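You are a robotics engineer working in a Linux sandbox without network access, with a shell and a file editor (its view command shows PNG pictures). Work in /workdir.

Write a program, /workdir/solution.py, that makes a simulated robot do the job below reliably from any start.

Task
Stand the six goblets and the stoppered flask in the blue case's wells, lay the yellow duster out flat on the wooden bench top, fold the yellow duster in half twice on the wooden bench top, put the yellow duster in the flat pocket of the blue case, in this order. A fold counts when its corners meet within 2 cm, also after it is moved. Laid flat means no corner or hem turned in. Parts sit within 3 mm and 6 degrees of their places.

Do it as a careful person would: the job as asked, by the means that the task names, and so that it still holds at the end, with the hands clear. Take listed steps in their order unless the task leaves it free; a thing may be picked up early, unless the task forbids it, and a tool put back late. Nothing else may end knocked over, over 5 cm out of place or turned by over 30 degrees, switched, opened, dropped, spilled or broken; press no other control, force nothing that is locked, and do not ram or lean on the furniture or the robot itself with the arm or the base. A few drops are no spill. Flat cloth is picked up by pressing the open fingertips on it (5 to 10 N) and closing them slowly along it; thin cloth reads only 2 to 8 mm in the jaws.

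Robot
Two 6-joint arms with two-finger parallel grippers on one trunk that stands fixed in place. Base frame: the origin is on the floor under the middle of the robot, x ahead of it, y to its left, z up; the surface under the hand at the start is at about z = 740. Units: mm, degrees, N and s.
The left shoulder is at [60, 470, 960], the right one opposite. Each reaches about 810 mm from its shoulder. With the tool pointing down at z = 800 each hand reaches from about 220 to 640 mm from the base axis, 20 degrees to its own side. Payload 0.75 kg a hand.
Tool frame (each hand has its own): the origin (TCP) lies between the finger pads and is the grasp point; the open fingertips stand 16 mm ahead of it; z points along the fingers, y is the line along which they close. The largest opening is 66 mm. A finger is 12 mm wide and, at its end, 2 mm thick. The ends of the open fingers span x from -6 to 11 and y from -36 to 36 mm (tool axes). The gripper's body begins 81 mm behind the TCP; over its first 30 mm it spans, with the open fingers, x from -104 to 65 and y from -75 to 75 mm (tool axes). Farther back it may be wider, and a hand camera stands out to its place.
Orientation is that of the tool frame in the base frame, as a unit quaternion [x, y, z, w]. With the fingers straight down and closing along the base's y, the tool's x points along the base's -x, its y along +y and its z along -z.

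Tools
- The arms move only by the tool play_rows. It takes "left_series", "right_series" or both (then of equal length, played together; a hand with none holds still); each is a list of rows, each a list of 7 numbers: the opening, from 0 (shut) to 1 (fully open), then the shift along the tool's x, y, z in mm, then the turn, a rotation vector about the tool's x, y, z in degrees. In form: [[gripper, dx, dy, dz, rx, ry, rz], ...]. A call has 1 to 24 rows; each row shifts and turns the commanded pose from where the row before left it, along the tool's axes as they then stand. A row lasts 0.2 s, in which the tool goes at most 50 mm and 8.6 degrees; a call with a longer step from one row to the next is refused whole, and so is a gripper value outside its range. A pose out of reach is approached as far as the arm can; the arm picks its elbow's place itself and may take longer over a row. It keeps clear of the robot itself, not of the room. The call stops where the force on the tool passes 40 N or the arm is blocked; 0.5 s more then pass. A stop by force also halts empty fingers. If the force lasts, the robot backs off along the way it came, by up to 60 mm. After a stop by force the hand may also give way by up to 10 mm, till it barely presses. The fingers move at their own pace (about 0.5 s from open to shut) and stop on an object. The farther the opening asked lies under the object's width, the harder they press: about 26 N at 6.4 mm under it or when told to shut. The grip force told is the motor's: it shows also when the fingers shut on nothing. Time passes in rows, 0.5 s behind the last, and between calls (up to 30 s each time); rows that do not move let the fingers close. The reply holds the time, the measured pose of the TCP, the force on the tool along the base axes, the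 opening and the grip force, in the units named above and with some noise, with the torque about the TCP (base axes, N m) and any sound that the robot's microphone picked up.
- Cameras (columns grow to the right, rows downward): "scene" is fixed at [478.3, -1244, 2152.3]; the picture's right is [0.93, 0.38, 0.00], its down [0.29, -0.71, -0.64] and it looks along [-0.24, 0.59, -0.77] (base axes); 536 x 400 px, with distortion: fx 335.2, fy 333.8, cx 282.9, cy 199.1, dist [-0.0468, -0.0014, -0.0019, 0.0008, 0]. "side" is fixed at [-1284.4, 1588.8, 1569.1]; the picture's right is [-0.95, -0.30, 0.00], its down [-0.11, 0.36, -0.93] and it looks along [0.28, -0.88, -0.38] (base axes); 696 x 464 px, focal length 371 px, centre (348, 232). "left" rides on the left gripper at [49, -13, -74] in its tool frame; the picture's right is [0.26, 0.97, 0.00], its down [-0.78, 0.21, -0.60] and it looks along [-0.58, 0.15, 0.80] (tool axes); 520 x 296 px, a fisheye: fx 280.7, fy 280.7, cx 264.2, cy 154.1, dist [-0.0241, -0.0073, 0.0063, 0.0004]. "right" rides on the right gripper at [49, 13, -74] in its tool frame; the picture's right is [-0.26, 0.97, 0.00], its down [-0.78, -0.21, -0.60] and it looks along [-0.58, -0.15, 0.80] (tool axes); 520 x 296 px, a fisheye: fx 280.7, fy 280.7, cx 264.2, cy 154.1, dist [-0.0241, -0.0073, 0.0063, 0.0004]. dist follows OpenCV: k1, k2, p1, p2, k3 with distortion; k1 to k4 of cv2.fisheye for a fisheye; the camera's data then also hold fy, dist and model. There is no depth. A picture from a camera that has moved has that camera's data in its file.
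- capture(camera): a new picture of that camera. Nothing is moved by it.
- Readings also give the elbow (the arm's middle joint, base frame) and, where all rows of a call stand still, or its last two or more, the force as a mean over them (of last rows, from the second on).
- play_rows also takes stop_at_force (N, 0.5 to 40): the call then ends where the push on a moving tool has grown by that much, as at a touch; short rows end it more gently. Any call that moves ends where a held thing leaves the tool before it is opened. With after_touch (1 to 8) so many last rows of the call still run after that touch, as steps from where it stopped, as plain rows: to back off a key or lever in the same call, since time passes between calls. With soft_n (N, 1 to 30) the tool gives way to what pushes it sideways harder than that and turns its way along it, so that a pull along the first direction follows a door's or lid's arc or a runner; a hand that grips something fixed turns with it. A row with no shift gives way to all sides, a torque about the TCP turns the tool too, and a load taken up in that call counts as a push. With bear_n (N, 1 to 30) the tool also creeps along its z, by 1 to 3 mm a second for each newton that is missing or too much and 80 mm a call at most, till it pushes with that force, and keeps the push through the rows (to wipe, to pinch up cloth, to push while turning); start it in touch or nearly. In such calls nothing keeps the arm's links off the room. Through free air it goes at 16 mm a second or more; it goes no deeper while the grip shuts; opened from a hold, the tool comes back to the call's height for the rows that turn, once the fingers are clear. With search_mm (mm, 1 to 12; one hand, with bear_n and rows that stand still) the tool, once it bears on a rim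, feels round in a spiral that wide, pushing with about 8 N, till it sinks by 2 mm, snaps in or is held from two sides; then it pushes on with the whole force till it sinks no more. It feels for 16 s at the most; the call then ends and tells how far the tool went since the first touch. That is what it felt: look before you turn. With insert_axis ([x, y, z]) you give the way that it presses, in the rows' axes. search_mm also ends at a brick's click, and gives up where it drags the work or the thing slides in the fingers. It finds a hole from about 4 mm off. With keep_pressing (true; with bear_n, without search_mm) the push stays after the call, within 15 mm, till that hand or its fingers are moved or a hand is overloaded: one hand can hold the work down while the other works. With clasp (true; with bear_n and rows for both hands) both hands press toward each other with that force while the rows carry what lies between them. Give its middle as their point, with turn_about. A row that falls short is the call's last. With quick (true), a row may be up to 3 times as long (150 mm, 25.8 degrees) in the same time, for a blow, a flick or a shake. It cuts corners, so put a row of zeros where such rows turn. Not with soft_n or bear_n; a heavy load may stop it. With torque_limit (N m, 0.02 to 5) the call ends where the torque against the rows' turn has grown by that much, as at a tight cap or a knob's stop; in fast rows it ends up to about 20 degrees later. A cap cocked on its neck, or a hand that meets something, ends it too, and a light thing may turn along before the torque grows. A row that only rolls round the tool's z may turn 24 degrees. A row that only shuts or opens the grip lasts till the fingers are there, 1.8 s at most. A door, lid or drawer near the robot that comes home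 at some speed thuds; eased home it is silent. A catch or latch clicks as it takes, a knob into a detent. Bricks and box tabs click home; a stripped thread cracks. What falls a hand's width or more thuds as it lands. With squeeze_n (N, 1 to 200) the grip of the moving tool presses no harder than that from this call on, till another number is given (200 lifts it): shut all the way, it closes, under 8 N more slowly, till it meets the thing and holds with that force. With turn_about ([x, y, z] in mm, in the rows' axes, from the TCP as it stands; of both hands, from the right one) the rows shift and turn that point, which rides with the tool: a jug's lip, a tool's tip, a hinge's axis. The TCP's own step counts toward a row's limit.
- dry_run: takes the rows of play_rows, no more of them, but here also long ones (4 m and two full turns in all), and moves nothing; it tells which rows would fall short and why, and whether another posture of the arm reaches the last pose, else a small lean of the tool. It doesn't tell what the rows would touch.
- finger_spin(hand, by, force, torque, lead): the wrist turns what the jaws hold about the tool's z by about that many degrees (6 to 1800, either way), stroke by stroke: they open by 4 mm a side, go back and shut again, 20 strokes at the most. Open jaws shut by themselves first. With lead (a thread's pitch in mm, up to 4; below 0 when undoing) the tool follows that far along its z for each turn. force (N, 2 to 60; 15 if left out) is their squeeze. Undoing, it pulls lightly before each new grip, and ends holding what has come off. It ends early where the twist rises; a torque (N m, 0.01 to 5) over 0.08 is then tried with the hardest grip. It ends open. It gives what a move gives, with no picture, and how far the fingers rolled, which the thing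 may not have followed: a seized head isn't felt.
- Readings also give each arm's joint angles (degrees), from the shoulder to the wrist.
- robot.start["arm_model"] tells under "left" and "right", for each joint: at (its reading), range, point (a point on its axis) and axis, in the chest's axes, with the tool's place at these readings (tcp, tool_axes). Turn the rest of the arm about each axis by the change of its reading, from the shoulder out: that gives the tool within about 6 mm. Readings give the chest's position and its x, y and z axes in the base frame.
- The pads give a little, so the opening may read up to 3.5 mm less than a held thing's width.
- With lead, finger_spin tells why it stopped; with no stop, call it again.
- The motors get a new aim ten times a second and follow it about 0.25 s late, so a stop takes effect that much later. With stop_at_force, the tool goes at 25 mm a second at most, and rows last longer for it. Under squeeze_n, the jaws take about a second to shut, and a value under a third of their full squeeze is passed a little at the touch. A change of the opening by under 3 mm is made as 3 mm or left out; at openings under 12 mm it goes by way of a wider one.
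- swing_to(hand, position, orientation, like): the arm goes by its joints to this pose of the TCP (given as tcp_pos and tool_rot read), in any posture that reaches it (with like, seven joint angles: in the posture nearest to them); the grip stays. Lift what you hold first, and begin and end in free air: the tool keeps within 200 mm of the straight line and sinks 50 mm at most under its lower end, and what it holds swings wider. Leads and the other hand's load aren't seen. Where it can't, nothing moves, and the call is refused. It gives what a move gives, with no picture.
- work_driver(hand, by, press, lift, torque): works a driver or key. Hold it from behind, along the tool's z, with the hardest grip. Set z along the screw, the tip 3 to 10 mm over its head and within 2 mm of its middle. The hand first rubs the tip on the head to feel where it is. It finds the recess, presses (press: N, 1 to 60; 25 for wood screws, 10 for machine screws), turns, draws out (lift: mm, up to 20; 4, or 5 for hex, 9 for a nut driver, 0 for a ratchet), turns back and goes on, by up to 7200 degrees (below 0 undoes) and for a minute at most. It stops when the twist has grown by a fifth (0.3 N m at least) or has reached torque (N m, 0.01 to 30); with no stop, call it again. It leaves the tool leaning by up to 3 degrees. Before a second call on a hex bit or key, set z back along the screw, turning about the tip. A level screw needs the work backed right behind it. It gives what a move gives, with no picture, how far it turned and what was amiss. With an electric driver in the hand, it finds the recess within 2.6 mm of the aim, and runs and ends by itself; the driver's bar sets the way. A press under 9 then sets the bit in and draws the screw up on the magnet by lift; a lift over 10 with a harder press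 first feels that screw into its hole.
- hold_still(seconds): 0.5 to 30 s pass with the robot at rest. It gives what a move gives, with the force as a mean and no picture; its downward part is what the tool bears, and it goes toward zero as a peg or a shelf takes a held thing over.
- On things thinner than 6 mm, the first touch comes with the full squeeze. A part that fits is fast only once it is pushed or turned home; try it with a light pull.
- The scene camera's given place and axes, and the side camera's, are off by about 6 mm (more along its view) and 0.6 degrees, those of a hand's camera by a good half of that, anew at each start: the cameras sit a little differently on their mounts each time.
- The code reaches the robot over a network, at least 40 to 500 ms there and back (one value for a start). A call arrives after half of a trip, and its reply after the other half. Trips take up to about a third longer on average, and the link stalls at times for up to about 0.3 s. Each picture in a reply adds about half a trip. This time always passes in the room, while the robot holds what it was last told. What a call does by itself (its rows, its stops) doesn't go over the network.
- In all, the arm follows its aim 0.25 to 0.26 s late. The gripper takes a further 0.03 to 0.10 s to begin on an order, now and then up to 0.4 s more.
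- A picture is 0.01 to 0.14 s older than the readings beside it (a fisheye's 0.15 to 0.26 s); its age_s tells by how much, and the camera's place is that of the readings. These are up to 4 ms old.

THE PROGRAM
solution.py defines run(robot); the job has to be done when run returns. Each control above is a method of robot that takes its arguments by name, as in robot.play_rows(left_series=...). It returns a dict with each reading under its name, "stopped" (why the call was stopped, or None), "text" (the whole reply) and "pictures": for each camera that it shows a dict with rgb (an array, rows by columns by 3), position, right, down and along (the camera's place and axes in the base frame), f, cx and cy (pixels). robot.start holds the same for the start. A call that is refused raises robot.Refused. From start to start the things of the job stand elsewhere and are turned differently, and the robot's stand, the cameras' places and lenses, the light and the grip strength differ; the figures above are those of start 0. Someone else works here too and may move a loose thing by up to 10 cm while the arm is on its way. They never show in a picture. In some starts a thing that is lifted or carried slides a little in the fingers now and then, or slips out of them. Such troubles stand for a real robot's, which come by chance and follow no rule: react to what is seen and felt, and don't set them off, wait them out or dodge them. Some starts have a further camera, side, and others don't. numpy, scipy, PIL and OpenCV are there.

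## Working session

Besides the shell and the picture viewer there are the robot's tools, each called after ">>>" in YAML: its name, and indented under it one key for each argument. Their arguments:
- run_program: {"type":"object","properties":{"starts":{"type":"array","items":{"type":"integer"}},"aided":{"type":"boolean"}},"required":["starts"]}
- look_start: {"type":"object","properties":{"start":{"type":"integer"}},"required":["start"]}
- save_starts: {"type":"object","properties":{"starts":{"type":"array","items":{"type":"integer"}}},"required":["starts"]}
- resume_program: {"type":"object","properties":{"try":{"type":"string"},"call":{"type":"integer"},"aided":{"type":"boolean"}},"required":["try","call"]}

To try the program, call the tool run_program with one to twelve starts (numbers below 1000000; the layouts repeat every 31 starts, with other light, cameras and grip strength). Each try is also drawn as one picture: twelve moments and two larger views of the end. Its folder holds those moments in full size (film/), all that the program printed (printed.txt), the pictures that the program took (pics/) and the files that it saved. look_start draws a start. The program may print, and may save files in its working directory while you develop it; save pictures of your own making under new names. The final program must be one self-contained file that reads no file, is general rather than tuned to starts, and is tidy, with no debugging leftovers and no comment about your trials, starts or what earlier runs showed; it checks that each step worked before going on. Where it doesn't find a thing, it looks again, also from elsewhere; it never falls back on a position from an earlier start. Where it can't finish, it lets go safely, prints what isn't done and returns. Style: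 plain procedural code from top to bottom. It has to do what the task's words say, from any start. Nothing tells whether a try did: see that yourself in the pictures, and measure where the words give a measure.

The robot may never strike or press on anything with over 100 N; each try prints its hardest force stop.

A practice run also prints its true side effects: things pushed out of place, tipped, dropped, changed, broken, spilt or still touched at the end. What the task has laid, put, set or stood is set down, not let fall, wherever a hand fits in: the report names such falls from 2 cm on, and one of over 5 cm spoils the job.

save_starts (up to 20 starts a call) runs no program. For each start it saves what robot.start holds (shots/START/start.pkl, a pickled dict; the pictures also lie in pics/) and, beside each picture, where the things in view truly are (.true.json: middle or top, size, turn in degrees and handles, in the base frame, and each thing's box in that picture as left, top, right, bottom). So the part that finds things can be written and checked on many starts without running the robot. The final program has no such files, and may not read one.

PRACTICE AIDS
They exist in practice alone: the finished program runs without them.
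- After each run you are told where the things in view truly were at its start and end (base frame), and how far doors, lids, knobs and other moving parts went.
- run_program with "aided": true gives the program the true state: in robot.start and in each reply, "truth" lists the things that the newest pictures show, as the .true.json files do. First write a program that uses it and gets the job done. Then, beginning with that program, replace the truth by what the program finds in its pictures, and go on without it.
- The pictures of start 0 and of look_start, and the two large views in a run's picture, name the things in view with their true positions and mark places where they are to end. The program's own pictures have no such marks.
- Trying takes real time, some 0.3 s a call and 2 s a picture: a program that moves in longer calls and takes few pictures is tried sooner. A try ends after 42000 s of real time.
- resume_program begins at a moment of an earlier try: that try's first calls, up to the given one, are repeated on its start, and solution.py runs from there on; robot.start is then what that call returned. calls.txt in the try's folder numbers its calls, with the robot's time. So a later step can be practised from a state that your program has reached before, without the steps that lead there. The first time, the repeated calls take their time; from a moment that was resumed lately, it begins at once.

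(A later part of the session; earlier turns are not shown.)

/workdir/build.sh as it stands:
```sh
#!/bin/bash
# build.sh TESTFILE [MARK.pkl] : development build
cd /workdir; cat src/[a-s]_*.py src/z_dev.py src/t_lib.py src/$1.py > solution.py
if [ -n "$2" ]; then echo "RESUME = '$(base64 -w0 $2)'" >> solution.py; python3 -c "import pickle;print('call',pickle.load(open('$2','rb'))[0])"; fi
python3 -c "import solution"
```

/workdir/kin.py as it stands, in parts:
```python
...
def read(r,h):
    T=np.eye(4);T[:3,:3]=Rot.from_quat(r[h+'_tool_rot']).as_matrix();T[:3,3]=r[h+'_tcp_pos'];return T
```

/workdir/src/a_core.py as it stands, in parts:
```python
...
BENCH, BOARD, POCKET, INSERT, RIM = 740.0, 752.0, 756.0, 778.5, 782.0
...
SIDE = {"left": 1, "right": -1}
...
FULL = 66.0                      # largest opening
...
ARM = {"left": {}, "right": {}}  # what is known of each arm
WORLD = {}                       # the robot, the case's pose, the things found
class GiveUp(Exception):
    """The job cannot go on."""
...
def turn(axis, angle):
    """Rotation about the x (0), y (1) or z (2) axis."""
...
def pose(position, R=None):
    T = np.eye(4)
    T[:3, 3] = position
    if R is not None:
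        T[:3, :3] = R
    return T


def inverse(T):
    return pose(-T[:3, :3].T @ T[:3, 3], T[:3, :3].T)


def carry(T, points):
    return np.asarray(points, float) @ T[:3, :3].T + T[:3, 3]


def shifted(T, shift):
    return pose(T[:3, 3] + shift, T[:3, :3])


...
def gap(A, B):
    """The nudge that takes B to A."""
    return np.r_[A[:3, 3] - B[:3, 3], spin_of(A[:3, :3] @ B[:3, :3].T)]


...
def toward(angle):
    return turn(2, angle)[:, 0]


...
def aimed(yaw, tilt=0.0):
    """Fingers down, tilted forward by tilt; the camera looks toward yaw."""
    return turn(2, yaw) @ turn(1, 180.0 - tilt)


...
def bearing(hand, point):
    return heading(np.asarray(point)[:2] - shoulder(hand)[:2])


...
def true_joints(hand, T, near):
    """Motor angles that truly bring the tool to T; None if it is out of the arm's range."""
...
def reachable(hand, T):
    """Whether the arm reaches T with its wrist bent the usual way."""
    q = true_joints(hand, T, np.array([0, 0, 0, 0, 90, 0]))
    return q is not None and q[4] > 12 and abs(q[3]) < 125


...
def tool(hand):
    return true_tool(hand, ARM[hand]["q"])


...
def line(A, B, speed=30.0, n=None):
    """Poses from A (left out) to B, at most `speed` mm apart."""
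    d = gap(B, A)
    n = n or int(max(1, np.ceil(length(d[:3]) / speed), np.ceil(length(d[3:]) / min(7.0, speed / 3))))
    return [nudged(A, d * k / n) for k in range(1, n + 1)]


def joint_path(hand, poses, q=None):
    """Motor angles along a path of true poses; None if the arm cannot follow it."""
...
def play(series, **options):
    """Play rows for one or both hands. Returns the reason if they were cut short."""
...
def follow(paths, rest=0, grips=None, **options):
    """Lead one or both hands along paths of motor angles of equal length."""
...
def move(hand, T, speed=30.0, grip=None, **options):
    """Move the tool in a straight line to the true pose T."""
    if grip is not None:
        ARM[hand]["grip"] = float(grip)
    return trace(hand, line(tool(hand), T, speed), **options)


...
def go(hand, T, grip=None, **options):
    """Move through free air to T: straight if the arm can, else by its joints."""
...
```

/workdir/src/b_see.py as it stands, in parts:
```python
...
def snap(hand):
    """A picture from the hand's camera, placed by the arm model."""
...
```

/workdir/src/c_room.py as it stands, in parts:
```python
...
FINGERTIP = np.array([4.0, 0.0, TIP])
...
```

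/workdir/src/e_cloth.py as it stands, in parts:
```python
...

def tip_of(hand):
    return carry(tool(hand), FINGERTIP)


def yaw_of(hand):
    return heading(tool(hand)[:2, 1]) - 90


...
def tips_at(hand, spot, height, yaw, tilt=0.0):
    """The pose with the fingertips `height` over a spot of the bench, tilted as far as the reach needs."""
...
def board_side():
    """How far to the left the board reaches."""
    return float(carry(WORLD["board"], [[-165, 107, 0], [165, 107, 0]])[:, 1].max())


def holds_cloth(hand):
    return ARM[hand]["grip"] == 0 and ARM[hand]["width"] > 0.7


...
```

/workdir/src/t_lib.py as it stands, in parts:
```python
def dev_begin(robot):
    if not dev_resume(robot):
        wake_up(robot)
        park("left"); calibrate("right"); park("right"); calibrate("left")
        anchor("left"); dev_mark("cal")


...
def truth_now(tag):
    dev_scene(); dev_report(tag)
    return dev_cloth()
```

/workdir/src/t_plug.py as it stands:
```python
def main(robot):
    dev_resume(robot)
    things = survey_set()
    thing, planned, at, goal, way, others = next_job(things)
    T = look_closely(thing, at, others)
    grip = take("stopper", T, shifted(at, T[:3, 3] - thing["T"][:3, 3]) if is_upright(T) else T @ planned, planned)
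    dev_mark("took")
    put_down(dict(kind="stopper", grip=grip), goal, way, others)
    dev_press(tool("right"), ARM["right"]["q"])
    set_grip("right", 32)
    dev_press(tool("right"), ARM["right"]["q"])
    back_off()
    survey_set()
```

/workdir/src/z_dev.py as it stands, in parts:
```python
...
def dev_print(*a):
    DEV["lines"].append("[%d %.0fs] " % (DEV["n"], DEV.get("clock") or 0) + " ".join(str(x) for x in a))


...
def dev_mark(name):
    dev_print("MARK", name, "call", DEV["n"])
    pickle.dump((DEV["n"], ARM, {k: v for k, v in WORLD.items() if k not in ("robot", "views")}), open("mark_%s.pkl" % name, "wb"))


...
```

```bash
cd /workdir; cat src/d_cloth_see.py src/z_dev.py src/t_lib.py src/f_fold.py
```

```text
# ---------------------------------------------------------------- seeing the duster

MAP_ORIGIN = np.array([180.0, -300.0])
MAP_SHAPE = (640, 1060)


def yellowness(view):
    """Over 1 where a pixel shows the duster, about 0 on the bench."""
    r, g, b = np.moveaxis(cv2.GaussianBlur(view["image"], (0, 0), 0.7) + 6, -1, 0)
    hue = np.log(g / b) - 0.9 * np.log(r / g)
    wood = (np.abs(hue - 0.08) < 0.17) & (r > 1.1 * g) & (g > 1.1 * b) & (g > 60) & (r < 255)
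    base, redness = (np.median(hue[wood]), np.median((r / g)[wood])) if wood.sum() > 500 else (0.06, 1.22)
    unclipped = np.where(r > 255, np.maximum(r, np.minimum(g, 240) * redness), r)
    score = (np.log(g / b) - 0.9 * np.log(unclipped / g) - base) / 0.2
    score = np.maximum(score, np.where(b < 0.96 * g, (g - 238) / 15, 0))
    return np.where((r > 0.95 * g) & (g > 35), np.minimum(score, 2), 0).astype(np.float32)


def map_points(cells):
    return np.asarray(cells, float) + MAP_ORIGIN


def bench_map(view, z=BENCH + 1):
    """The picture's yellowness on a 1 mm map of the level z; nan where it does not show."""
    x, y = MAP_ORIGIN
    grid = level_grid(x, x + MAP_SHAPE[0], y, y + MAP_SHAPE[1], z, 1.0)
    pixels = project(view, grid)
    score = np.where(ARM[view["hand"]]["fingers"], np.nan, yellowness(view)).astype(np.float32)
    flat = sample(score, pixels, np.nan)
    eye = view["T"][:3, 3]
    flat[np.hypot(grid[..., 0] - eye[0], grid[..., 1] - eye[1]) > 1.5 * (eye[2] - z)] = np.nan
    return flat


def largest_patch(mask):
    """The largest joined part of a mask, with its holes filled."""
    mask = cv2.morphologyEx(mask.astype(np.uint8), cv2.MORPH_OPEN, disk(1))
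    contours, _ = cv2.findContours(mask, cv2.RETR_EXTERNAL, cv2.CHAIN_APPROX_NONE)
    patch = np.zeros(mask.shape, np.uint8)
    if contours:
        cv2.drawContours(patch, [max(contours, key=cv2.contourArea)], -1, 1, -1)
    return patch > 0


def outline_of(patch):
    """Points 1 mm apart round a patch of the map, anticlockwise."""
    contour = max(cv2.findContours(patch.astype(np.uint8), cv2.RETR_EXTERNAL, cv2.CHAIN_APPROX_NONE)[0], key=len)
    points = gaussian_filter1d(map_points(contour[:, 0, ::-1]), 1.0, axis=0, mode="wrap")
    if np.sum(points[:, 0] * np.roll(points[:, 1], -1) - points[:, 1] * np.roll(points[:, 0], -1)) < 0:
        points = points[::-1]
    points = np.vstack([points, points[:1]])
    run = np.r_[0, np.cumsum(np.linalg.norm(np.diff(points, axis=0), axis=1))]
    return np.stack([np.interp(np.arange(0, run[-1], 1.0), run, column) for column in points.T], 1)


def cross2(a, b):
    return a[..., 0] * b[..., 1] - a[..., 1] * b[..., 0]


def fit_line(points):
    """A point on the line through points, its direction from first to last, and their scatter round it."""
    middle = points.mean(0)
    along = np.linalg.svd(points - middle, full_matrices=False)[2][0]
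    along = along * np.sign(along @ (points[-1] - points[0]) + 1e-9)
    return middle, along, float(np.std(cross2(along, points - middle)))


def straight_run(points):
    """How far points go on nearly straight from their first."""
    for n in range(20, len(points), 5):
        middle, along, _ = fit_line(points[:n])
        if np.abs(cross2(along, points[:n] - middle)).max() > 1.6 + 0.015 * n:
            return n - 5
    return len(points)


def find_corners(outline, doubtful):
    """The outline's pointed places, each with its angle, how blunt it is and how far its sides run straight."""
    count, corners = len(outline), []
    before, after = outline - np.roll(outline, 9, 0), np.roll(outline, -9, 0) - outline
    bend = np.degrees(np.arctan2(cross2(before, after), (before * after).sum(1)))
    for i in np.flatnonzero((bend > 38) & (bend == maximum_filter1d(bend, 17, mode="wrap"))):
        sides = [(i + s * np.arange(4, min(300, count // 2))) % count for s in (1, -1)]
        sides = [side[:np.argmax(np.r_[doubtful[side], True])] for side in sides]
        if doubtful[i] or min(map(len, sides)) < 22:
            continue
        (p, a, rough_a), (q, b, rough_b) = (fit_line(outline[side[:22]]) for side in sides)
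        angle = np.degrees(np.arctan2(cross2(a, b), a @ b)) % 360
        if not 25 < angle < 150:
            continue
        at = p + a * cross2(q - p, b) / cross2(a, b)
        corners.append(dict(at=at, tip=outline[i], sides=(a, b), inward=unit(a + b), angle=angle,
                            blunt=np.linalg.norm(outline - at, axis=1).min(), rough=max(rough_a, rough_b),
                            runs=[straight_run(outline[side]) + 4 for side in sides]))
    return corners


def shape_from(flat):
    """The duster as a map shows it, or None."""
    patch = largest_patch(np.nan_to_num(flat) > 1)
    if patch.sum() < 1500:
        return None
    outline = outline_of(patch)
    cells = np.rint(outline - MAP_ORIGIN).astype(int)
    doubtful = grown(np.isnan(flat) & ~patch, 3)[cells[:, 0], cells[:, 1]]
    return dict(patch=patch, outline=outline, doubtful=doubtful, area=float(patch.sum()),
                middle=map_points(np.argwhere(patch).mean(0)), corners=find_corners(outline, doubtful))


def frame_of(shape):
    """The four-sided figure that fits the duster's outline: its corners, anticlockwise from the near right."""
    points = shape["outline"][~shape["doubtful"] & (shape["outline"][:, 0] > BENCH_EDGE + 6)]
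    corners = cv2.boxPoints(cv2.minAreaRect(shape["outline"].astype(np.float32))).astype(float)
    corners = corners[np.argsort([(heading(c - corners.mean(0)) + 180) % 360 for c in corners])]
    for reach in (22, 10, 5):
        lines = []
        for a, b in zip(corners, np.roll(corners, -1, 0)):
            along = (points - a) @ (b - a) / length(b - a) ** 2
            near = points[(along > 0.1) & (along < 0.9) & (np.abs(cross2(unit(b - a), points - a)) < reach)]
            lines.append(fit_line(near)[:2] if len(near) > 0.3 * length(b - a) else (a, unit(b - a)))
        corners = np.array([p + u * cross2(q - p, v) / cross2(u, v) for (p, u), (q, v) in zip(lines[-1:] + lines, lines)])
    return corners


def steep_view(hand, spot, distance, turned=0.0):
    """A reachable pose that shows a spot of the bench as much from above as the arm can."""
    target = [spot[0], spot[1], BENCH]
    for tilt in range(-20, 41, 5):
        for swing in (0, -30, 30, -60, 60, -90):
            T = viewing_pose(hand, target, bearing(hand, target) + turned + SIDE[hand] * swing, tilt, distance)
            if reachable(hand, T) and length((T[:3, 3] - shoulder(hand))[:2]) > 215:
                return T
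    return None


def survey(spot):
    """Map the duster with the left camera, looking again wherever its outline is hidden."""
    flat, shape = np.full(MAP_SHAPE, np.nan, np.float32), None
    for _ in range(5):
        T = steep_view("left", spot, 400)
        if T is None:
            break
        go("left", T, grip=FULL, rest=2)
        new = bench_map(snap("left"))
        flat = np.where(np.isnan(flat), new, flat)
        shape = shape_from(flat)
        if shape is None or shape["doubtful"].sum() < 6:
            break
        hidden = shape["outline"][shape["doubtful"]]
        far = hidden[np.argmax(np.linalg.norm(hidden - spot[:2], axis=1))]
        spot = hidden[np.linalg.norm(hidden - far, axis=1) < 120].mean(0)
    dev_shape(shape, flat)  #DEV
    return shape


# ---------------------------------------------------------------- development harness
import pickle, time, traceback
DEV = dict(views=[], calls=[], lines=[], n=0)
RESUME = None
np.set_printoptions(linewidth=200, suppress=True, precision=1)


class Spy:
    def __init__(self, robot):
        self._r, self.start, self.Refused = robot, robot.start, robot.Refused
        DEV["truth"] = robot.start.get("truth"); DEV["clock"] = robot.start.get("clock")

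    def __getattr__(self, name):
        def call(**k):
            DEV["n"] += 1
            r = getattr(self._r, name)(**k)
            DEV["truth"] = r.get("truth")
            for t in dev_truth("blue presentation case"): WORLD.setdefault("true_case", np.r_[t["centre"][:2], 0])
            DEV["clock"] = r.get("clock", DEV.get("clock"))
            DEV["calls"].append((DEV["n"], name, {a: b for a, b in k.items() if "series" not in a}, r["text"], r.get("truth")))
            return r
        return call


def dev_print(*a):
    DEV["lines"].append("[%d %.0fs] " % (DEV["n"], DEV.get("clock") or 0) + " ".join(str(x) for x in a))


def dev_view(view):
    view["id"] = len(DEV["views"]); view["call"] = DEV["n"]; view["truth"] = DEV.get("truth")
    view["tools"] = {h: tool(h) for h in ARM}; view["mount"] = mount(view["hand"]); view["case"] = WORLD.get("case")
    DEV["views"].append(view)


def dev_truth(name):
    return [t for t in DEV.get("truth") or [] if t["name"] == name]


def dev_map():
    """truth frame -> program frame"""
    return WORLD["board"] @ pose(-WORLD["true_case"])


def dev_cloth():
    t = dev_truth("yellow duster")
    if not t:
        dev_scene(); t = dev_truth("yellow duster")
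    if not t:
        return None
    return carry(dev_map(), t[0]["own_corners"])


def dev_report(tag):
    t = dev_truth("yellow duster")
    if t:
        c = dev_cloth()
        dev_print(tag, "open", t[0]["lies_open"], "top", t[0]["top_z"], "corners", c.round().tolist(),
                  "sides", [round(length(c[i] - c[(i + 1) % 4])) for i in range(4)], {k: v for k, v in t[0].items() if k not in ("name", "centre", "corners", "top_z", "own_corners", "lies_open", "box")})


def dev_mark(name):
    dev_print("MARK", name, "call", DEV["n"])
    pickle.dump((DEV["n"], ARM, {k: v for k, v in WORLD.items() if k not in ("robot", "views")}), open("mark_%s.pkl" % name, "wb"))


def dev_resume(robot):
    if not RESUME:
        return False
    import base64
    DEV["n"], arm, world = pickle.loads(base64.b64decode(RESUME))
    for h in ARM: ARM[h].update(arm[h])
    WORLD.update(world); WORLD["robot"] = robot; WORLD.setdefault("board", WORLD["case"]); WORLD.setdefault("misses", []); WORLD.setdefault("seated", []); WORLD.setdefault("in vain", [])
    if "left_tcp_pos" in robot.start: take_readings(robot.start)
    return True


def dev_scene():
    WORLD["robot"].capture(camera="scene")


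def dev_save():
    for v in DEV["views"]:
        for k in [k for k, x in v.items() if k != "rgb" and isinstance(x, np.ndarray) and x.size > 20000]:
            del v[k]
    pickle.dump(dict(views=DEV["views"], calls=DEV["calls"], arm=ARM, world={k: v for k, v in WORLD.items() if k != "robot"},
                     extra=DEV.get("extra"), shown=DEV.get("shown")), open("log.pkl", "wb"))
    open("log.txt", "w").write("\n".join(DEV["lines"]) + "\n")


def run(robot):
    t = time.time()
    try:
        main(Spy(robot))
    except Exception:
        dev_print(traceback.format_exc()); print(traceback.format_exc()[-600:])
    dev_print("real time", round(time.time() - t))
    dev_save()


def dev_draw(shape, flat, views, truth=None, centre=None):
    c = np.rint(centre if centre is not None else (shape["middle"] if shape else np.array([450, 250])))
    G = level_grid(c[0] - 200, c[0] + 200, c[1] - 200, c[1] + 200, BENCH + 1, 1.0)[::-1, ::-1]
    im = np.zeros((400, 400, 3), np.float32); done = np.zeros((400, 400), bool)
    for v in views:
        v.setdefault("image", v["rgb"].astype(np.float32))
        px = project(v, G); ok = sample((~ARM[v["hand"]]["fingers"]).astype(np.float32), px) > 0.99
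        im[ok & ~done] = sample(v["image"], px)[ok & ~done]; done |= ok
    im = im.astype(np.uint8).copy()
    P = lambda p: (int(round(c[1] + 199 - p[1])), int(round(c[0] + 199 - p[0])))
    if shape:
        for p, d in zip(shape["outline"][::3], shape["doubtful"][::3]): cv2.circle(im, P(p), 0, (255, 0, 0) if d else (0, 0, 255), -1)
        for k in shape["corners"]:
            cv2.line(im, P(k["at"]), P(k["at"] + 20 * k["inward"]), (255, 0, 255), 1)
            cv2.putText(im, "%d %.1f %.1f %d/%d" % (k["angle"], k["blunt"], k["rough"], *k["runs"]), (min(max(P(k["at"])[0] - 50, 0), 280), P(k["at"] - 14 * k["inward"])[1] + 4), 0, 0.36, (0, 0, 0), 1, cv2.LINE_AA)
    if truth is not None:
        for i, p in enumerate(truth):
            cv2.circle(im, P(p), 4, (0, 160, 0) if p[2] < 745 else (255, 0, 0), 1); cv2.putText(im, str(i), (P(p)[0] + 4, P(p)[1] - 4), 0, 0.4, (0, 110, 0), 1)
    return im


def dev_shape(shape, flat, tag="map"):
    views = [v for v in DEV["views"][DEV.get("mapped", 0):] if v["width"] > 60 and v["T"][2, 3] > 950][-5:] if tag == "map" else DEV["views"][-1:]
    DEV["mapped"] = len(DEV["views"])
    t = dev_truth("yellow duster")
    v = DEV["views"][-1]; v["tag"] = tag; v["group"] = [w["id"] for w in views]
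    DEV.setdefault("shown", {})[v["id"]] = dev_draw(shape, flat, views, dev_cloth() if t and "true_case" in WORLD else None)
    dev_print(tag, "view", v["id"], "n", len(views), "area", shape and shape["area"], "open", t and t[0]["lies_open"])


def dev_press(T, aim):
    arm = ARM["right"]
    dev_print("press", gap(tool("right"), T).round(1), "F", arm["force"], arm["width"])


def dev_begin(robot):
    if not dev_resume(robot):
        wake_up(robot)
        park("left"); calibrate("right"); park("right"); calibrate("left")
        anchor("left"); dev_mark("cal")


def show_corner(c):
    return "%s q%.2f" % (c["tip"].round(), cornerness(c))


BENT_BACK = np.array([0, 0, 0, 0, -40, 0])


def swing(hand, T, near=None, **options):
    q = true_joints(hand, T, ARM[hand]["q"] if near is None else near)
    if q is None:
        raise GiveUp("swing out of reach")
    why = follow({hand: joint_line(hand, q)}, rest=2, **options)
    dev_print("swing", hand, q.round(), ARM[hand]["q"].round(), "miss", gap(tool(hand), T).round(1))


def truth_now(tag):
    dev_scene(); dev_report(tag)
    return dev_cloth()


# ---------------------------------------------------------------- folding

HALF_LAYING = np.array([(0, 134), (24, 112), (60, 84), (104, 46), (130, 16), (144, 6)])


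def fold_line(frame):
    """The middles of the right and the left hem."""
    return (frame[0] + frame[1]) / 2, (frame[2] + frame[3]) / 2


def right_pinch(spot, along):
    for off in (0, -8, 8, -16, 16):
        T = pinch_pose("right", spot, along + off)
        if T is not None:
            return T
    return None


def place_for_folding():
    """Where the middle of the right hem is to lie, and the fold's heading, for the right hand to pinch it."""
    for x in range(410, 290, -10):
        along = np.interp(x, (320, 390), (68, 88))
        for y in board_side() + np.array([55, 62, 70]):
            spots = np.array([x, y]) + [(0, 0), (5, 0), (0, 4), (0, -4)]
            if all(right_pinch(spot, along) is not None for spot in spots):
                return spots[0] - 12 * toward(along)[:2], along
    raise GiveUp("the right hand cannot reach the duster beside the case")


def slide_for_folding(frame):
    right, left = fold_line(frame)
    goal, along = place_for_folding()
    dev_print("goal", goal.round(), along)  #DEV
    slide(frame, goal + length(left - right) / 2 * toward(along)[:2] - frame.mean(0), along - heading(left - right))


def first_fold(frame):
    """Pinch the middles of the two side hems, lift till both halves hang together and lay them down."""
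    right, left = fold_line(frame)
    across = unit(left - right)
    poses = {"right": right_pinch(right + 12 * across, heading(across)),
             "left": pinch_pose("left", left - 12 * across, heading(across) - 180)}
    if any(T is None for T in poses.values()):
        return False
    park("left")
    for hand, T in poses.items():
        if not pinch(hand, T):
            let_go([h for h in ARM if ARM[h]["grip"] == 0])
            return False
    dev_mark("pinched"); dev_scene(); dev_report("pinched")  #DEV
    span, yaws = length(tip_of("left") - tip_of("right")), {"right": 90, "left": -90}
    together({hand: raised(hand, tool(hand), 150) for hand in ARM}, speed=14)
    dev_scene(); dev_report("hanging")  #DEV
    sweep([(440, 165)], span, yaws)
    play({hand: still_rows(hand, 3) for hand in ARM})
    dev_mark("fold1up"); dev_scene(); dev_report("hanging")  #DEV
    sweep([(440 - ahead, height) for ahead, height in HALF_LAYING], span, yaws, speed=14)
    dev_scene(); dev_report("laid")  #DEV
    let_go(list(ARM))
    return True


def lay_down(start, way, yaw, level=BENCH, stations=None):
    """Lay what hangs from the left hand on a level, its lower end at `start`, drawing it along `way`."""
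    poses = [tips_at("left", start + ahead * way, height + level - BENCH, yaw) for ahead, height in
             [(0, 170)] + list(HALF_LAYING if stations is None else stations)]
    move("left", poses[0], speed=16, rest=4)
    dev_scene(); dev_report("hanging")  #DEV
    trace("left", [T for a, b in zip(poses, poses[1:]) for T in line(a, b, 14)])
    dev_scene(); dev_report("laid")  #DEV
    let_go(["left"])


def second_fold(frame):
    """Pinch the strip in its middle, lift it till both ends hang together and lay it down."""
    middle, along = frame.mean(0), unit(frame[2] + frame[3] - frame[0] - frame[1])
    yaw = nearest_yaw("left", middle, heading(along) - 90)
    if not pinch("left", pinch_pose("left", middle, yaw)):
        return let_go(["left"])
    dev_scene(); dev_report("pinched")  #DEV
    move("left", raised("left", tool("left"), 150), speed=14)
    dev_mark("fold2up"); dev_scene(); dev_report("hanging")  #DEV
    lay_down(np.array([400.0, board_side() + 120]), np.array([0.0, 1.0]), 0)
```

View /workdir/start0/pics/000_scene.png

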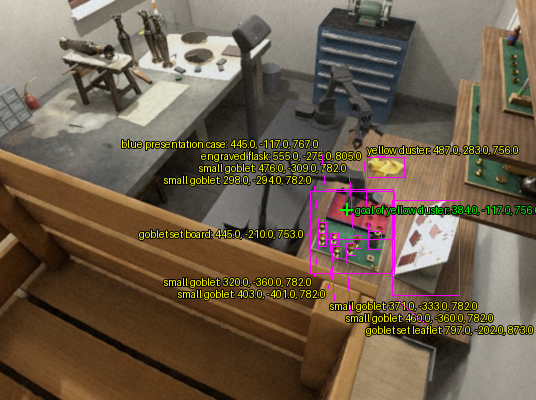

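```bash
cd /workdir; cat src/b_see.py | sed -n 1,120p; grep -n "^def " src/b_see.py src/g_set_see.py src/h_set.py; cat v/r1.py
```

```text
# ---------------------------------------------------------------- pictures

def told_camera(picture):
    u, _, vt = np.linalg.svd(np.array([picture["right"], picture["down"], picture["along"]]).T)
    return pose(picture["position"], u @ vt)


def project(view, points, T=None):
    """Pixels of world points in a hand camera's picture."""
    T = view["T"] if T is None else T
    c = (np.asarray(points, float) - T[:3, 3]) @ T[:3, :3]
    r = np.hypot(c[..., 0], c[..., 1]) + 1e-9
    a = np.arctan2(r, c[..., 2])
    k, a2 = view["dist"], np.minimum(a * a, 2.0)
    scale = a * (1 + a2 * (k[0] + a2 * (k[1] + a2 * (k[2] + a2 * k[3])))) / r
    return np.stack([view["f"] * scale * c[..., 0] + view["cx"], view["fy"] * scale * c[..., 1] + view["cy"]], -1)


def rays(view, pixels):
    """World directions of pixels."""
    pixels = np.asarray(pixels, float)
    x, y = (pixels[..., 0] - view["cx"]) / view["f"], (pixels[..., 1] - view["cy"]) / view["fy"]
    d = np.hypot(x, y) + 1e-9
    a, k = d, view["dist"]
    for _ in range(5):
        a2 = a * a
        a = d / (1 + a2 * (k[0] + a2 * (k[1] + a2 * (k[2] + a2 * k[3]))))
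    return np.stack([np.sin(a) * x / d, np.sin(a) * y / d, np.cos(a)], -1) @ view["T"][:3, :3].T


def on_level(view, pixels, z):
    """Where the rays of pixels meet the height z."""
    d, eye = rays(view, pixels), view["T"][:3, 3]
    return eye + d * ((z - eye[2]) / np.minimum(d[..., 2], -1e-3))[..., None]


def sample(image, pixels, outside=0.0):
    flat = np.asarray(pixels, np.float32).reshape(-1, 2)
    count = len(flat)
    grid = np.resize(flat, (count // 1024 + 1, 1024, 2))
    got = cv2.remap(image, grid[..., 0], grid[..., 1], cv2.INTER_LINEAR,
                    borderMode=cv2.BORDER_CONSTANT, borderValue=(outside,) * 4)
    return got.reshape(-1, *image.shape[2:])[:count].reshape(*np.shape(pixels)[:-1], *image.shape[2:])


def level_grid(x0, x1, y0, y1, z, step):
    x, y = np.meshgrid(np.arange(x0, x1, step), np.arange(y0, y1, step), indexing="ij")
    return np.stack([x, y, np.full(x.shape, float(z))], -1)


def chroma(colour):
    c = np.asarray(colour, float) + 8
    return c / c.sum(-1, keepdims=True)


def disk(radius):
    return cv2.getStructuringElement(cv2.MORPH_ELLIPSE, (2 * radius + 1,) * 2)


def grown(mask, radius):
    return cv2.dilate(mask.astype(np.uint8), disk(radius)) > 0


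def finger_mask(views):
    """The pixels that the open fingers cover: those that stay dark and grey from picture to picture."""
    smooth = np.array([cv2.GaussianBlur(view["image"], (0, 0), 1.0) for view in views])
    top, low = smooth.max(-1), smooth.min(-1)
    dull = np.mean((top < 150) & (top - low < 14 + 0.18 * top), axis=0) > 0.7
    _, labels = cv2.connectedComponents(cv2.morphologyEx(dull.astype(np.uint8), cv2.MORPH_OPEN, disk(2)))
    mask = np.zeros(labels.shape, np.uint8)
    for label in np.argsort(-np.bincount(labels.ravel())[1:])[:2] + 1:
        cv2.drawContours(mask, cv2.findContours((labels == label).astype(np.uint8), cv2.RETR_EXTERNAL,
                                                cv2.CHAIN_APPROX_SIMPLE)[0], -1, 1, -1)
    return grown(cv2.morphologyEx(mask, cv2.MORPH_CLOSE, disk(22)), 5)


def snap(hand):
    """A picture from the hand's camera, placed by the arm model."""
    view = dict(WORLD["robot"].capture(camera=hand)["pictures"][hand])
    arm = ARM[hand]
    q = joints_for(hand, told_camera(view) @ inverse(arm["mount"]), arm["q"])
    if q is None or np.abs(q - arm["q"]).max() > 3:
        q = arm["q"]
    view.update(hand=hand, q=q, width=arm["width"], image=view["rgb"].astype(np.float32),
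                T=camera_model(hand, q)[0], fixed=False)
    dev_view(view)  #DEV
    return view


# ---------------------------------------------------------------- the case as a landmark

# The case's frame: origin under its middle, x from the pocket to the wells. The board's is the same until the case shifts.
GOBLET_WELLS = [(118, 72), (60, 72), (60, 24), (118, -72), (60, -24), (60, -72)]
FLASK_WELL = (118, 0)
WELLS = np.array([(*well, 15.2) for well in GOBLET_WELLS] + [(*FLASK_WELL, 23.3)])
SHADES = dict(rim=(85, 100, 160), wall=(25, 25, 50), red=(195, 65, 85), shade=(110, 35, 50),
              felt=(65, 130, 95), trim=(190, 150, 100), wood=(160, 122, 88))


def case_edges(eye, board):
    """The edges of the case, and of the board if asked: points, tangents, normals, colours on both sides."""
    parts = []

    def add(points, tangents, normals, inner, outer):
        parts.append([np.broadcast_to(np.asarray(v, float), points.shape)
                      for v in (points, tangents, normals, SHADES[inner], SHADES[outer])])

    def straight(a, b, normal, inner, outer, visible=True):
        if visible:
            points = np.linspace(a, b, int(length(np.subtract(b, a)) / 7))[1:-1]
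            add(points, unit(np.subtract(b, a)), normal, inner, outer)

    height = max(eye[2] - RIM, 1.0)
    for s in (-1, 1):
        out, n = (eye[1] * s - 100) / height, (0, s, 0)
        straight((-155, 100 * s, RIM), (155, 100 * s, RIM), n, "rim",
                 "wall" if out > 0.1 else "felt" if s < 0 else "wood", not 0 < out < 0.1)
        straight((-151, 96 * s, RIM), (30, 96 * s, RIM), n, "wall" if out < -0.1 else "red", "rim",
src/b_see.py:5:def told_camera(picture):
src/b_see.py:10:def project(view, points, T=None):
src/b_see.py:21:def rays(view, pixels):
src/b_see.py:33:def on_level(view, pixels, z):
src/b_see.py:39:def sample(image, pixels, outside=0.0):
src/b_see.py:48:def level_grid(x0, x1, y0, y1, z, step):
src/b_see.py:53:def chroma(colour):
src/b_see.py:58:def disk(radius):
src/b_see.py:62:def grown(mask, radius):
src/b_see.py:66:def finger_mask(views):
src/b_see.py:79:def snap(hand):
src/b_see.py:102:def case_edges(eye, board):
src/b_see.py:138:def edge_normals(view, T, points, tangents, normals):
src/b_see.py:146:def profiles(image, at, n, offsets):
src/b_see.py:153:def best_steps(slope, merit, offsets):
src/b_see.py:163:def inside(view, pixels, margin=3):
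src/b_see.py:168:def find_case_edges(view, T, reach):
src/b_see.py:191:def pixel_slopes(view, T, points, n):
src/b_see.py:197:def track_case(view, guess, doubt):
src/b_see.py:219:def match_case(view):
src/b_see.py:244:def fix_view(view, guess=None):
src/b_see.py:260:def follow_case(view, spread):
src/b_see.py:276:def look(hand):
src/b_see.py:280:def viewing_pose(hand, target, yaw, tilt, distance):
src/b_see.py:287:def park(hand):
src/b_see.py:291:def recentre(hand):
src/b_see.py:303:def calibrate(hand):
src/g_set_see.py:19:def brassiness(view):
src/g_set_see.py:31:def paint(mask, view, points):
src/g_set_see.py:37:def finger_shadow(view):
src/g_set_see.py:46:def thing_shadow(view, things):
src/g_set_see.py:57:def thing_edges(kind, eye):
src/g_set_see.py:88:def sunken(points, eye):
src/g_set_see.py:96:def edges_in_view(view, kind, T):
src/g_set_see.py:105:def pixels_a_mm(view, point):
src/g_set_see.py:109:def find_thing_edges(view, kind, T, reach):
src/g_set_see.py:131:def middle_of(kind, T):
src/g_set_see.py:135:def fit_thing(views, kind, guess, spread, reach=4.0):
src/g_set_see.py:162:def support(spot):
src/g_set_see.py:171:def standing(spot, level=None):
src/g_set_see.py:178:def brass_spots(views, level, radius):
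src/g_set_see.py:192:def leave_out(views, things):
src/g_set_see.py:198:def resting_poses(kind, spot):
src/g_set_see.py:209:def match_thing(views, kind, poses, reach=12.0):
src/g_set_see.py:229:def find_standing(views):
src/g_set_see.py:245:def fit_resting(views, kind, spot, reach=12.0):
src/g_set_see.py:256:def find_resting(views, missing):
src/g_set_see.py:274:def well_pose(well):
src/g_set_see.py:278:def found_at(views, kind, place, T):
src/g_set_see.py:291:def find_set(views):
src/h_set.py:20:def rods_of(things):
src/h_set.py:25:def rods_about(things, but=None):
src/h_set.py:31:def is_upright(T):
src/h_set.py:35:def tidied(T):
src/h_set.py:40:def skin(kind):
src/h_set.py:46:def room_for(points, rods):
src/h_set.py:50:def grips_on(thing):
src/h_set.py:61:def backed_off(T):
src/h_set.py:66:def ease(T):
src/h_set.py:75:def best_turn(T, grip, turns, width, rods):
src/h_set.py:89:def plan_transfer(candidates, goal, things):
src/h_set.py:110:def free_places(kind, things):
src/h_set.py:120:def next_job(things):
src/h_set.py:137:def travel(T, rods, load=None):
src/h_set.py:174:def survey_set(spots=SET_VIEWS):
src/h_set.py:199:def look_closely(thing, at, others):
src/h_set.py:218:def take(kind, T, at, planned):
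src/h_set.py:234:def holding():
src/h_set.py:238:def see_held(load, others):
src/h_set.py:260:def way_down(goal, grip, way, side):
src/h_set.py:266:def best_side(kind, goal, grip, way, rods):
src/h_set.py:276:def goal_in_view(view, goal, others):
src/h_set.py:289:def press_down(T):
src/h_set.py:310:def bring_over(load, goal, way, rods):
src/h_set.py:317:def put_down(load, goal, place, others):
src/h_set.py:355:def set_aside(load, others):
src/h_set.py:363:def back_off():
src/h_set.py:369:def transfer(thing, planned, at, goal, place, others):
src/h_set.py:398:def stand_set():
from t1 import *
d=setup('039_start4')
for h in ARM: ARM[h]['errors']=np.zeros(22)
WORLD['rods']=[]
def edge(tip,slope,h,yaw=90): 
    R=turn(1,slope-90)@aimed(yaw,h*np.sign(yaw)); return pose(np.array(tip,float)-R@FINGERTIP,R)
for by in (-110,-210):
  WORLD['case']=WORLD['board']=pose([445,by+93,0]); bs=by+200
  for y in (bs+30,bs+60,bs+100):
    for h in (20,35,50):
        T=edge((238,y,743),45,h); q=true_joints('right',T,USUAL)
        P=carry(T,BODY['right']); low=P[P[:,0]>235][:,2].min()
        print('R',by,y,h,None if q is None else q.round(),'case %.0f low %.0f'%(case_distance(P).min(),low), (T[:3,3]-200*T[:3,2]).round())
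for y in (200,290,340,390):
  for h in (-20,0,20,35):
    out=[]
    for yaw in (90,-90):
        T=edge((238,y,743),45,h,yaw); 
        for near in (USUAL,np.array([0,0,0,0,-50,0])):
            q=true_joints('left',T,near); out.append(None if q is None else q.round().astype(int).tolist())
    print('L',y,h,round(length(T[:3,3]-200*T[:3,2]-shoulder('left'))),out[0],out[2],'|',out[1] if out[1]!=out[0] else '',out[3] if out[3]!=out[2] else '')
```

```bash
cd /workdir; cp src/e_cloth.py v/old_e_cloth.py; cp src/f_fold.py v/old_f_fold.py; mkdir -p v/old_tests; mv src/t_air*.py src/t_cloth1.py src/t_crease.py src/t_drag.py src/t_fold*.py src/t_gob*.py src/t_look.py src/t_measure.py src/t_plug.py src/t_roll.py src/t_step.py src/t_views.py src/x0.py v/old_tests/; cat v/old_tests/t_air1.py; sed -n 276,340p src/b_see.py; cat v/t1.py; cat lg.sh; ls runs/025_start5 runs/039_start4; cat up.py
```

```text
def main(robot):
    dev_begin(robot)
    H = np.array([350.0, board_side() + 85])
    c = truth_now("hung"); P = c[c[:, 2].argmin()]
    yaw = bearing("right", P)
    set_grip("right", FULL)
    swing("right", pose([330, -200, 1000], aimed(45, 10)))
    for dy, back in ((0, 170), (-50, 120), (50, 120), (0, 70)):
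        R = aimed(yaw, 90)
        swing("right", pose(P + [0, 0, 14] - back * R[:, 2] + dy * R[:, 1], R), BENT_BACK); snap("right"); dev_report("seen")
    c = truth_now("hung"); P = c[c[:, 2].argmin()]
    R = aimed(yaw, 90)
    move("right", pose(P + [0, 0, 16] - 4 * R[:, 2], R), speed=15, rest=2); snap("right"); dev_report("at")
    set_grip("right", 0); set_grip("right", 0); dev_print("width", ARM["right"]["width"], "tool", tool("right")[:3, 3].round()); snap("right"); dev_report("shut")
    dev_mark("air1")
    # left comes down and aside, right rolls and rises
    low = tips_at("left", H + [30, 150], 200, bearing("left", H))
    go("left", low)
    swing("right", pose([*H, 1000], aimed(bearing("right", H), 90) @ turn(2, 90)))
    set_grip("left", FULL)
    go("left", pose([300, 430, 1010], aimed(0)))
    truth_now("released")
    swing("right", pose([*H, 1190], aimed(bearing("right", H), 90) @ turn(2, 140)))
    play({"right": still_rows("right", 8)}); dev_mark("corner1")
    truth_now("corner1"); dev_print("width", ARM["right"]["width"], "tool", tool("right")[:3, 3].round())
    for yaw in (-130, -90, -45, 0):
        for tilt in (50, 40, 30, 60):
            T = viewing_pose("left", [*H, 960], yaw, tilt, 300)
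            if reachable("left", T):
                go("left", T, rest=2); snap("left"); dev_report("seen"); break
def look(hand):
    return fix_view(snap(hand))


def viewing_pose(hand, target, yaw, tilt, distance):
    """The tool's pose that shows `target` in the open upper middle of its camera's picture."""
    R = aimed(yaw, tilt)
    sight = R @ unit([-0.40, 0.10 * SIDE[hand], 0.91])
    return pose(np.asarray(target) - distance * sight - R @ ARM[hand]["mount"][:3, 3], R)


def park(hand):
    go(hand, pose([300, 430 * SIDE[hand], 1010], aimed(0)))


def recentre(hand):
    """Move the case, and all seen by it, so that this arm's base stands where it is told."""
    arm = ARM[hand]
    level = np.array([1, 1, 0, 0, 0, 0]) * arm["errors"][:6]
    level[5] = arm["errors"][5] - SIDE[hand] * arm["errors"][6]
    back = inverse(base_error(hand, level))
    WORLD["case"] = back @ WORLD["case"]
    arm["sightings"] = [(q, back @ T, weight) for q, T, weight in arm["sightings"]]
    arm["errors"][[0, 1, 5, 6]] = 0
    fit_errors(hand)


def calibrate(hand):
    """Find the case and look at it from several sides, to learn how this arm's readings are off."""
    for y in (0, 150, -150, 300, -300):
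        spot = [450, y, RIM] if "case" not in WORLD else carry(WORLD["case"], [0, y / 3, RIM])
        T = viewing_pose(hand, spot, bearing(hand, spot) * 0.6, 10, 340)
        if not reachable(hand, T):
            continue
        go(hand, T, grip=FULL, rest=1)
        view = snap(hand)
        view["board"] = True
        seen = match_case(view)
        if seen is None:
            continue
        known = "case" in WORLD
        WORLD.setdefault("case", seen)
        if fix_view(view, WORLD["case"] @ inverse(seen) @ view["T"])["fixed"]:
            break
        if not known:
            del WORLD["case"]
    else:
        raise GiveUp("the blue case was not found")
    middle, views = carry(WORLD["case"], [20, -20, RIM]), [view]
    for swing, tilt, distance in ((-30, 10, 300), (-55, -5, 260), (-10, 30, 260), (25, 25, 330),
                                  (60, 5, 280), (15, -8, 230), (-5, 5, 360)):
        for more in (0, 8, 16, 24, 32):
            T = viewing_pose(hand, middle, bearing(hand, middle) - SIDE[hand] * swing, tilt + more, distance)
            if T[2, 3] > 915 and reachable(hand, T):
                go(hand, T, rest=1)
                views.append(snap(hand))
                views[-1]["board"] = True
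                fix_view(views[-1])
                break
    if len(ARM[hand]["sightings"]) < 4:
        raise GiveUp("the %s camera does not make out the case" % hand)
    ARM[hand]["fingers"] = finger_mask(views)
    if not ARM[OTHER[hand]]["sightings"]:
        recentre(hand)
        WORLD["board"] = WORLD["case"]
from prof import *
import solution as S, glob
def setup(r):
    d=load(r)
    for h in ARM: ARM[h].update(d['arm'][h])
    WORLD.clear(); WORLD.update(d['world']); WORLD.setdefault('board',WORLD['case']); WORLD['misses']=[]; return d
def draw(v,things,s=1):
    im=cv2.resize(v['rgb'][:,:,::-1],None,fx=s,fy=s,interpolation=cv2.INTER_CUBIC).copy()
    for t in things:
        _,at,n,g=edges_in_view(v,t['kind'],t['T'])
        for p,k in zip(at,g): cv2.circle(im,tuple(np.rint((p+.5)*s-.5).astype(int)),0 if s<2 else 1,(255,0,0) if k else (255,255,0),-1)
    return im
KIND={'small goblet':'goblet','engraved flask':'flask','flask stopper':'stopper'}
if __name__=="__main__":
  for r in sorted(glob.glob('/workdir/runs/031*')):
    r=r.split('/')[-1]; d=setup(r); V=[v for v in d['views'] if v.get('tag')=='survey']
    DEV['lines'].clear(); t0=time.time()
    th=find_standing(V); dt=time.time()-t0
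    out=[]
    for t in d['extra']:
        if t.get('late') and not t['tilt'] and 'stop' not in t['name']:
            c=[x for x in th if x['kind']==KIND[t['name']] and length((x['T'][:3,3]-t['centre'])[:2])<10]
            out.append("%s %.2f"%((c[0]['T'][:2,3]-t['centre'][:2]).round(1),c[0]['share']) if c else 'MISS')
    print(r,len(th),'%.1fs'%dt,out); print('    rejected',sorted([float(l.split()[-1]) for l in DEV['lines'] if float(l.split()[-1])<=.36])[::-1][:6])
#!/bin/bash
grep -v "view [0-9]* \(left\|right\)" runs/$1/log.txt | sed 's/array//g; s/ {}//; s/\.0\([],]\)/\1/g; s/  */ /g' | cut -c1-${2:-200}
runs/025_start5:
calls.txt
film
film.png
log.pkl
log.txt
mark_cal.pkl
mark_hung.pkl
pics
printed.txt
solution.py

runs/039_start4:
calls.txt
film
film.png
log.pkl
log.txt
mark_calr.pkl
mark_set0.pkl
mark_set1.pkl
mark_set2.pkl
mark_set3.pkl
mark_set4.pkl
mark_set5.pkl
mark_set6.pkl
mark_set7.pkl
mark_set8.pkl
mark_set9.pkl
pics
printed.txt
solution.py
import pickle,numpy as np,cv2,sys
from mont import montage
# up.py RUN cols scale [ids] : views turned upright (+ maps) -> v/a.png
L=pickle.load(open('/workdir/runs/%s/log.pkl'%sys.argv[1],'rb')); V=L['views']; S=L.get('shown') or {}
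if len(sys.argv)>4: V=[V[int(i)] for i in sys.argv[4].split(',')]
ims=[];lab=[]
for v in V:
    ims.append(v['rgb'][::-1,::-1,::-1].copy()); lab.append(str(v['id'])+v['hand'][0]+' c%d'%v['call'])
    if v['id'] in S: ims.append(cv2.resize(S[v['id']][:,:,::-1],(296,296),interpolation=cv2.INTER_AREA)); lab.append('map')
montage(ims,int(sys.argv[2]),'/workdir/v/a.png',float(sys.argv[3]),lab)
```

```bash
cd /workdir; python3 - <<'E'
s=open('v/old_e_cloth.py').read()
import re
def part(name):
    m=re.search(r'^def %s\(.*?(?=^def |^# How far|\Z)'%name,s,re.S|re.M); return m.group(0)
head=s[:s.index('def tip_of')]
keep=['tip_of','yaw_of','nearest_yaw','tips_at','together','board_side','holds_cloth','pinch_pose','pinch','let_go','drag','slide','stretch']
open('src/e_cloth.py','w').write(head+''.join(part(n) for n in keep).rstrip()+'\n')
E
cat > src/f_fold.py <<'E'


# ---------------------------------------------------------------- taking corners at the bench's edge

OVERHANG = 24.0
SKEW = {"left": 20.0, "right": 32.0}


def edge_x(y):
    """Where the bench ends toward the robot."""
    a, b = carry(WORLD["board"], [[-205, 0, 0], [-205, 100, 0]])
    return float(a[0] + (y - a[1]) * (b[0] - a[0]) / (b[1] - a[1]))


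def hem_grip(hand, tip, slope, skew=None):
    """Jaws across a hem that runs along y; the fingers point ahead, down by `slope` or as near to it as they reach."""
    s, skew = -SIDE[hand], SKEW[hand] if skew is None else skew
    for less in np.arange(0, slope + 1, 2.0):
        R = turn(1, slope - less - 90) @ aimed(90 * s, skew * s)
        T = pose(np.asarray(tip) - R @ FINGERTIP, R)
        if reachable(hand, T) and reachable(hand, shifted(T, 8 * toward(bearing(hand, tip)))):
            return T
    return None


def at_edge(hand, y, back=0.0):
    T = hem_grip(hand, [edge_x(y) - 3, y, BENCH + 3], 45)
    return None if T is None else shifted(T, -back * T[:3, 2])


def lead(tracks, speed=20.0, **options):
    """Lead the hands through their lists of poses in one smooth move."""
    paths, poses = {hand: [] for hand in tracks}, {hand: tool(hand) for hand in tracks}
    for goals in zip(*tracks.values()):
        goals = dict(zip(tracks, goals))
        if any(T is None for T in goals.values()):
            raise GiveUp("the duster is out of reach")
        n = max(len(line(poses[hand], T, speed)) for hand, T in goals.items())
        for hand, T in goals.items():
            q = paths[hand][-1] if paths[hand] else ARM[hand]["q"]
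            paths[hand] += (joint_path(hand, line(poses[hand], T, n=n), q)
                            or list(np.linspace(q, true_joints(hand, T, q), n + 1)[1:]))
        poses = goals
    return follow(paths, **options)


def clamp(hands):
    widths = np.r_[np.arange(54, 0, -12), 0, 0]
    for hand in hands:
        ARM[hand]["grip"] = 0.0
    play({hand: [[w / FULL, 0, 0, 0, 0, 0, 0] for w in widths] for hand in hands})
    return all(holds_cloth(hand) for hand in hands)
E
cat > src/t_edge1.py <<'E'

def main(robot):
    dev_begin(robot)
    bs = board_side(); y = bs + 60
    c = truth_now("hung"); H = tip_of("left")[2] - c[:, 2].min(); k = c[:, 2].argmin()
    dev_print("L", tip_of("left").round(), "yaw", yaw_of("left"), "H", H, "bs", bs, "edge", edge_x(y))
    yaw = yaw_of("left")
    way = toward(15)[:2]; E = np.array([edge_x(y), y])
    r = H - 70
    track = [tips_at("left", E - 55 * way, H + 30, yaw), tips_at("left", E - 55 * way, r, yaw)]
    lead({"left": track}, rest=3); truth_now("beyond")
    lead({"left": [tips_at("left", E + r * np.cos(np.radians(a)) * way, r * np.sin(np.radians(a)), yaw) for a in (80, 60, 45, 30)]}, rest=2)
    c = truth_now("draped")
    go("right", pose([200, -150, 930], aimed(60, 20)), grip=FULL)
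    go("right", at_edge("right", c[k, 1], 100), rest=2)
    dev_mark("draped")
    for _ in range(8):
        snap("right"); c = truth_now("pull")
        s = np.hypot(edge_x(y) - c[k, 0], BENCH - c[k, 2])
        dev_print("overhang", round(s), c[k].round(1))
        if s < OVERHANG + 4:
            break
        move("left", shifted(tool("left"), np.r_[min(s - OVERHANG, 18) * way, 0]), speed=10, rest=1)
    T = at_edge("right", c[k, 1] + 6)
    move("right", at_edge("right", c[k, 1] + 6, 60)); move("right", T, speed=14, rest=2)
    dev_print("miss", gap(tool("right"), T).round(1)); snap("right")
    dev_print("clamp", clamp(["right"]), ARM["right"]["width"], gap(tool("right"), T).round(1)); snap("right"); c = truth_now("clamped")
    dev_print("corner in tool", carry(inverse(tool("right")), c[k]).round(1))
    dev_mark("A")
    span = H - 50
    lead({"right": [hem_grip("right", [280, y, BENCH + 120], 60), hem_grip("right", [320, y, BENCH + 300], 80)],
          "left": [tips_at("left", [390, y + span * .75], 180, yaw), tips_at("left", [320, y + span], 300, yaw)]}, rest=4)
    snap("right"); c = truth_now("AP"); dev_print("corner in tool", carry(inverse(tool("right")), c[k]).round(1), [ARM[h]["width"] for h in ARM])
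    dev_mark("AP")
E
./build.sh t_edge1 runs/025_start5/mark_hung.pkl; tail -5 runs/025_start5/log.txt | cut -c1-250; grep -n "hung" runs/025_start5/log.txt | cut -c1-250; cat runs/025_start5/calls.txt | sed -n 44,47p | cut -c1-150
```

```text
call 45
Refused: it found no way there; nothing moved

[48 72s] real time 85
19:[44 68s] hung open 0.14 top 1152.0 corners [[350.0, 159.0, 916.0], [307.0, 235.0, 941.0], [379.0, 143.0, 1043.0], [358.0, 173.0, 990.0]] sides [91, 155, 64, 76] {}
20:[45 71s] MARK hung call 45
21:[46 71s] hung open 0.14 top 1135.0 corners [[354.0, 161.0, 899.0], [310.0, 237.0, 925.0], [379.0, 144.0, 1026.0], [360.0, 175.0, 974.0]] sides [92, 153, 63, 77] {}
44 68.0 s capture
45 70.6 s play_rows
46 70.8 s capture
47 72.0 s play_rows
```

>>> resume_program:
  try: "025_start5"
  call: 45
  aided: true

```text
start 5: the program ran to its end; ended at 102 s after 27 calls; force stops 0; side effects: duster is still touched; picture: runs/040_start5/film.png
truly, at the start (base frame, mm): small goblet middle [320.0, -175.0, 782.0], turned -90.0 degrees; small goblet middle [544.0, -304.0, 782.0], turned 91.0 degrees; small goblet middle [402.0, -183.0, 782.0], turned 148.0 degrees; small goblet middle [356.0, -273.0, 782.0], turned -117.0 degrees; small goblet middle [473.0, -201.0, 782.0], turned 78.0 degrees; small goblet middle [460.0, -260.0, 782.0], turned -90.0 degrees; engraved flask middle [555.0, -175.0, 805.0], turned -90.0 degrees; flask stopper middle [523.0, -251.0, 771.0], turned -90.0 degrees; yellow duster middle [470.0, 350.0, 756.0], its own corners [[368.0, 333.0, 741.0], [398.0, 370.0, 766.0], [571.0, 409.0, 741.0], [481.0, 261.0, 741.0]], 28% lying open; wooden bench top top [630.0, 110.0, 740.0], turned 90.0 degrees; flat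 pocket of the blue case top [385.0, -17.0, 756.0], turned 90.0 degrees; goblet set board middle [445.0, -110.0, 753.0], turned -90.0 degrees; blue presentation case middle [445.0, -17.0, 767.0], turned -90.0 degrees
truly, at the end (base frame, mm): small goblet middle [320.0, -175.0, 782.0], turned -90.0 degrees; small goblet middle [544.0, -304.0, 782.0], turned 91.0 degrees; small goblet middle [402.0, -183.0, 782.0], turned 148.0 degrees; small goblet middle [356.0, -273.0, 782.0], turned -117.0 degrees; small goblet middle [473.0, -201.0, 782.0], turned 78.0 degrees; small goblet middle [460.0, -260.0, 782.0], turned -90.0 degrees; engraved flask middle [555.0, -175.0, 805.0], turned -90.0 degrees; flask stopper middle [523.0, -251.0, 771.0], turned -90.0 degrees; yellow duster middle [316.0, 334.0, 945.0], its own corners [[305.0, 271.0, 818.0], [307.0, 374.0, 840.0], [360.0, 286.0, 946.0], [336.0, 325.0, 889.0]], 14% lying open; wooden bench top top [630.0, 110.0, 740.0], turned 90.0 degrees; flat pocket of the blue case top [385.0, -17.0, 756.0], turned 90.0 degrees; blue presentation case middle [445.0, -17.0, 767.0], turned -90.0 degrees; goblet set board middle [445.0, -110.0, 753.0], turned -90.0 degrees
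```

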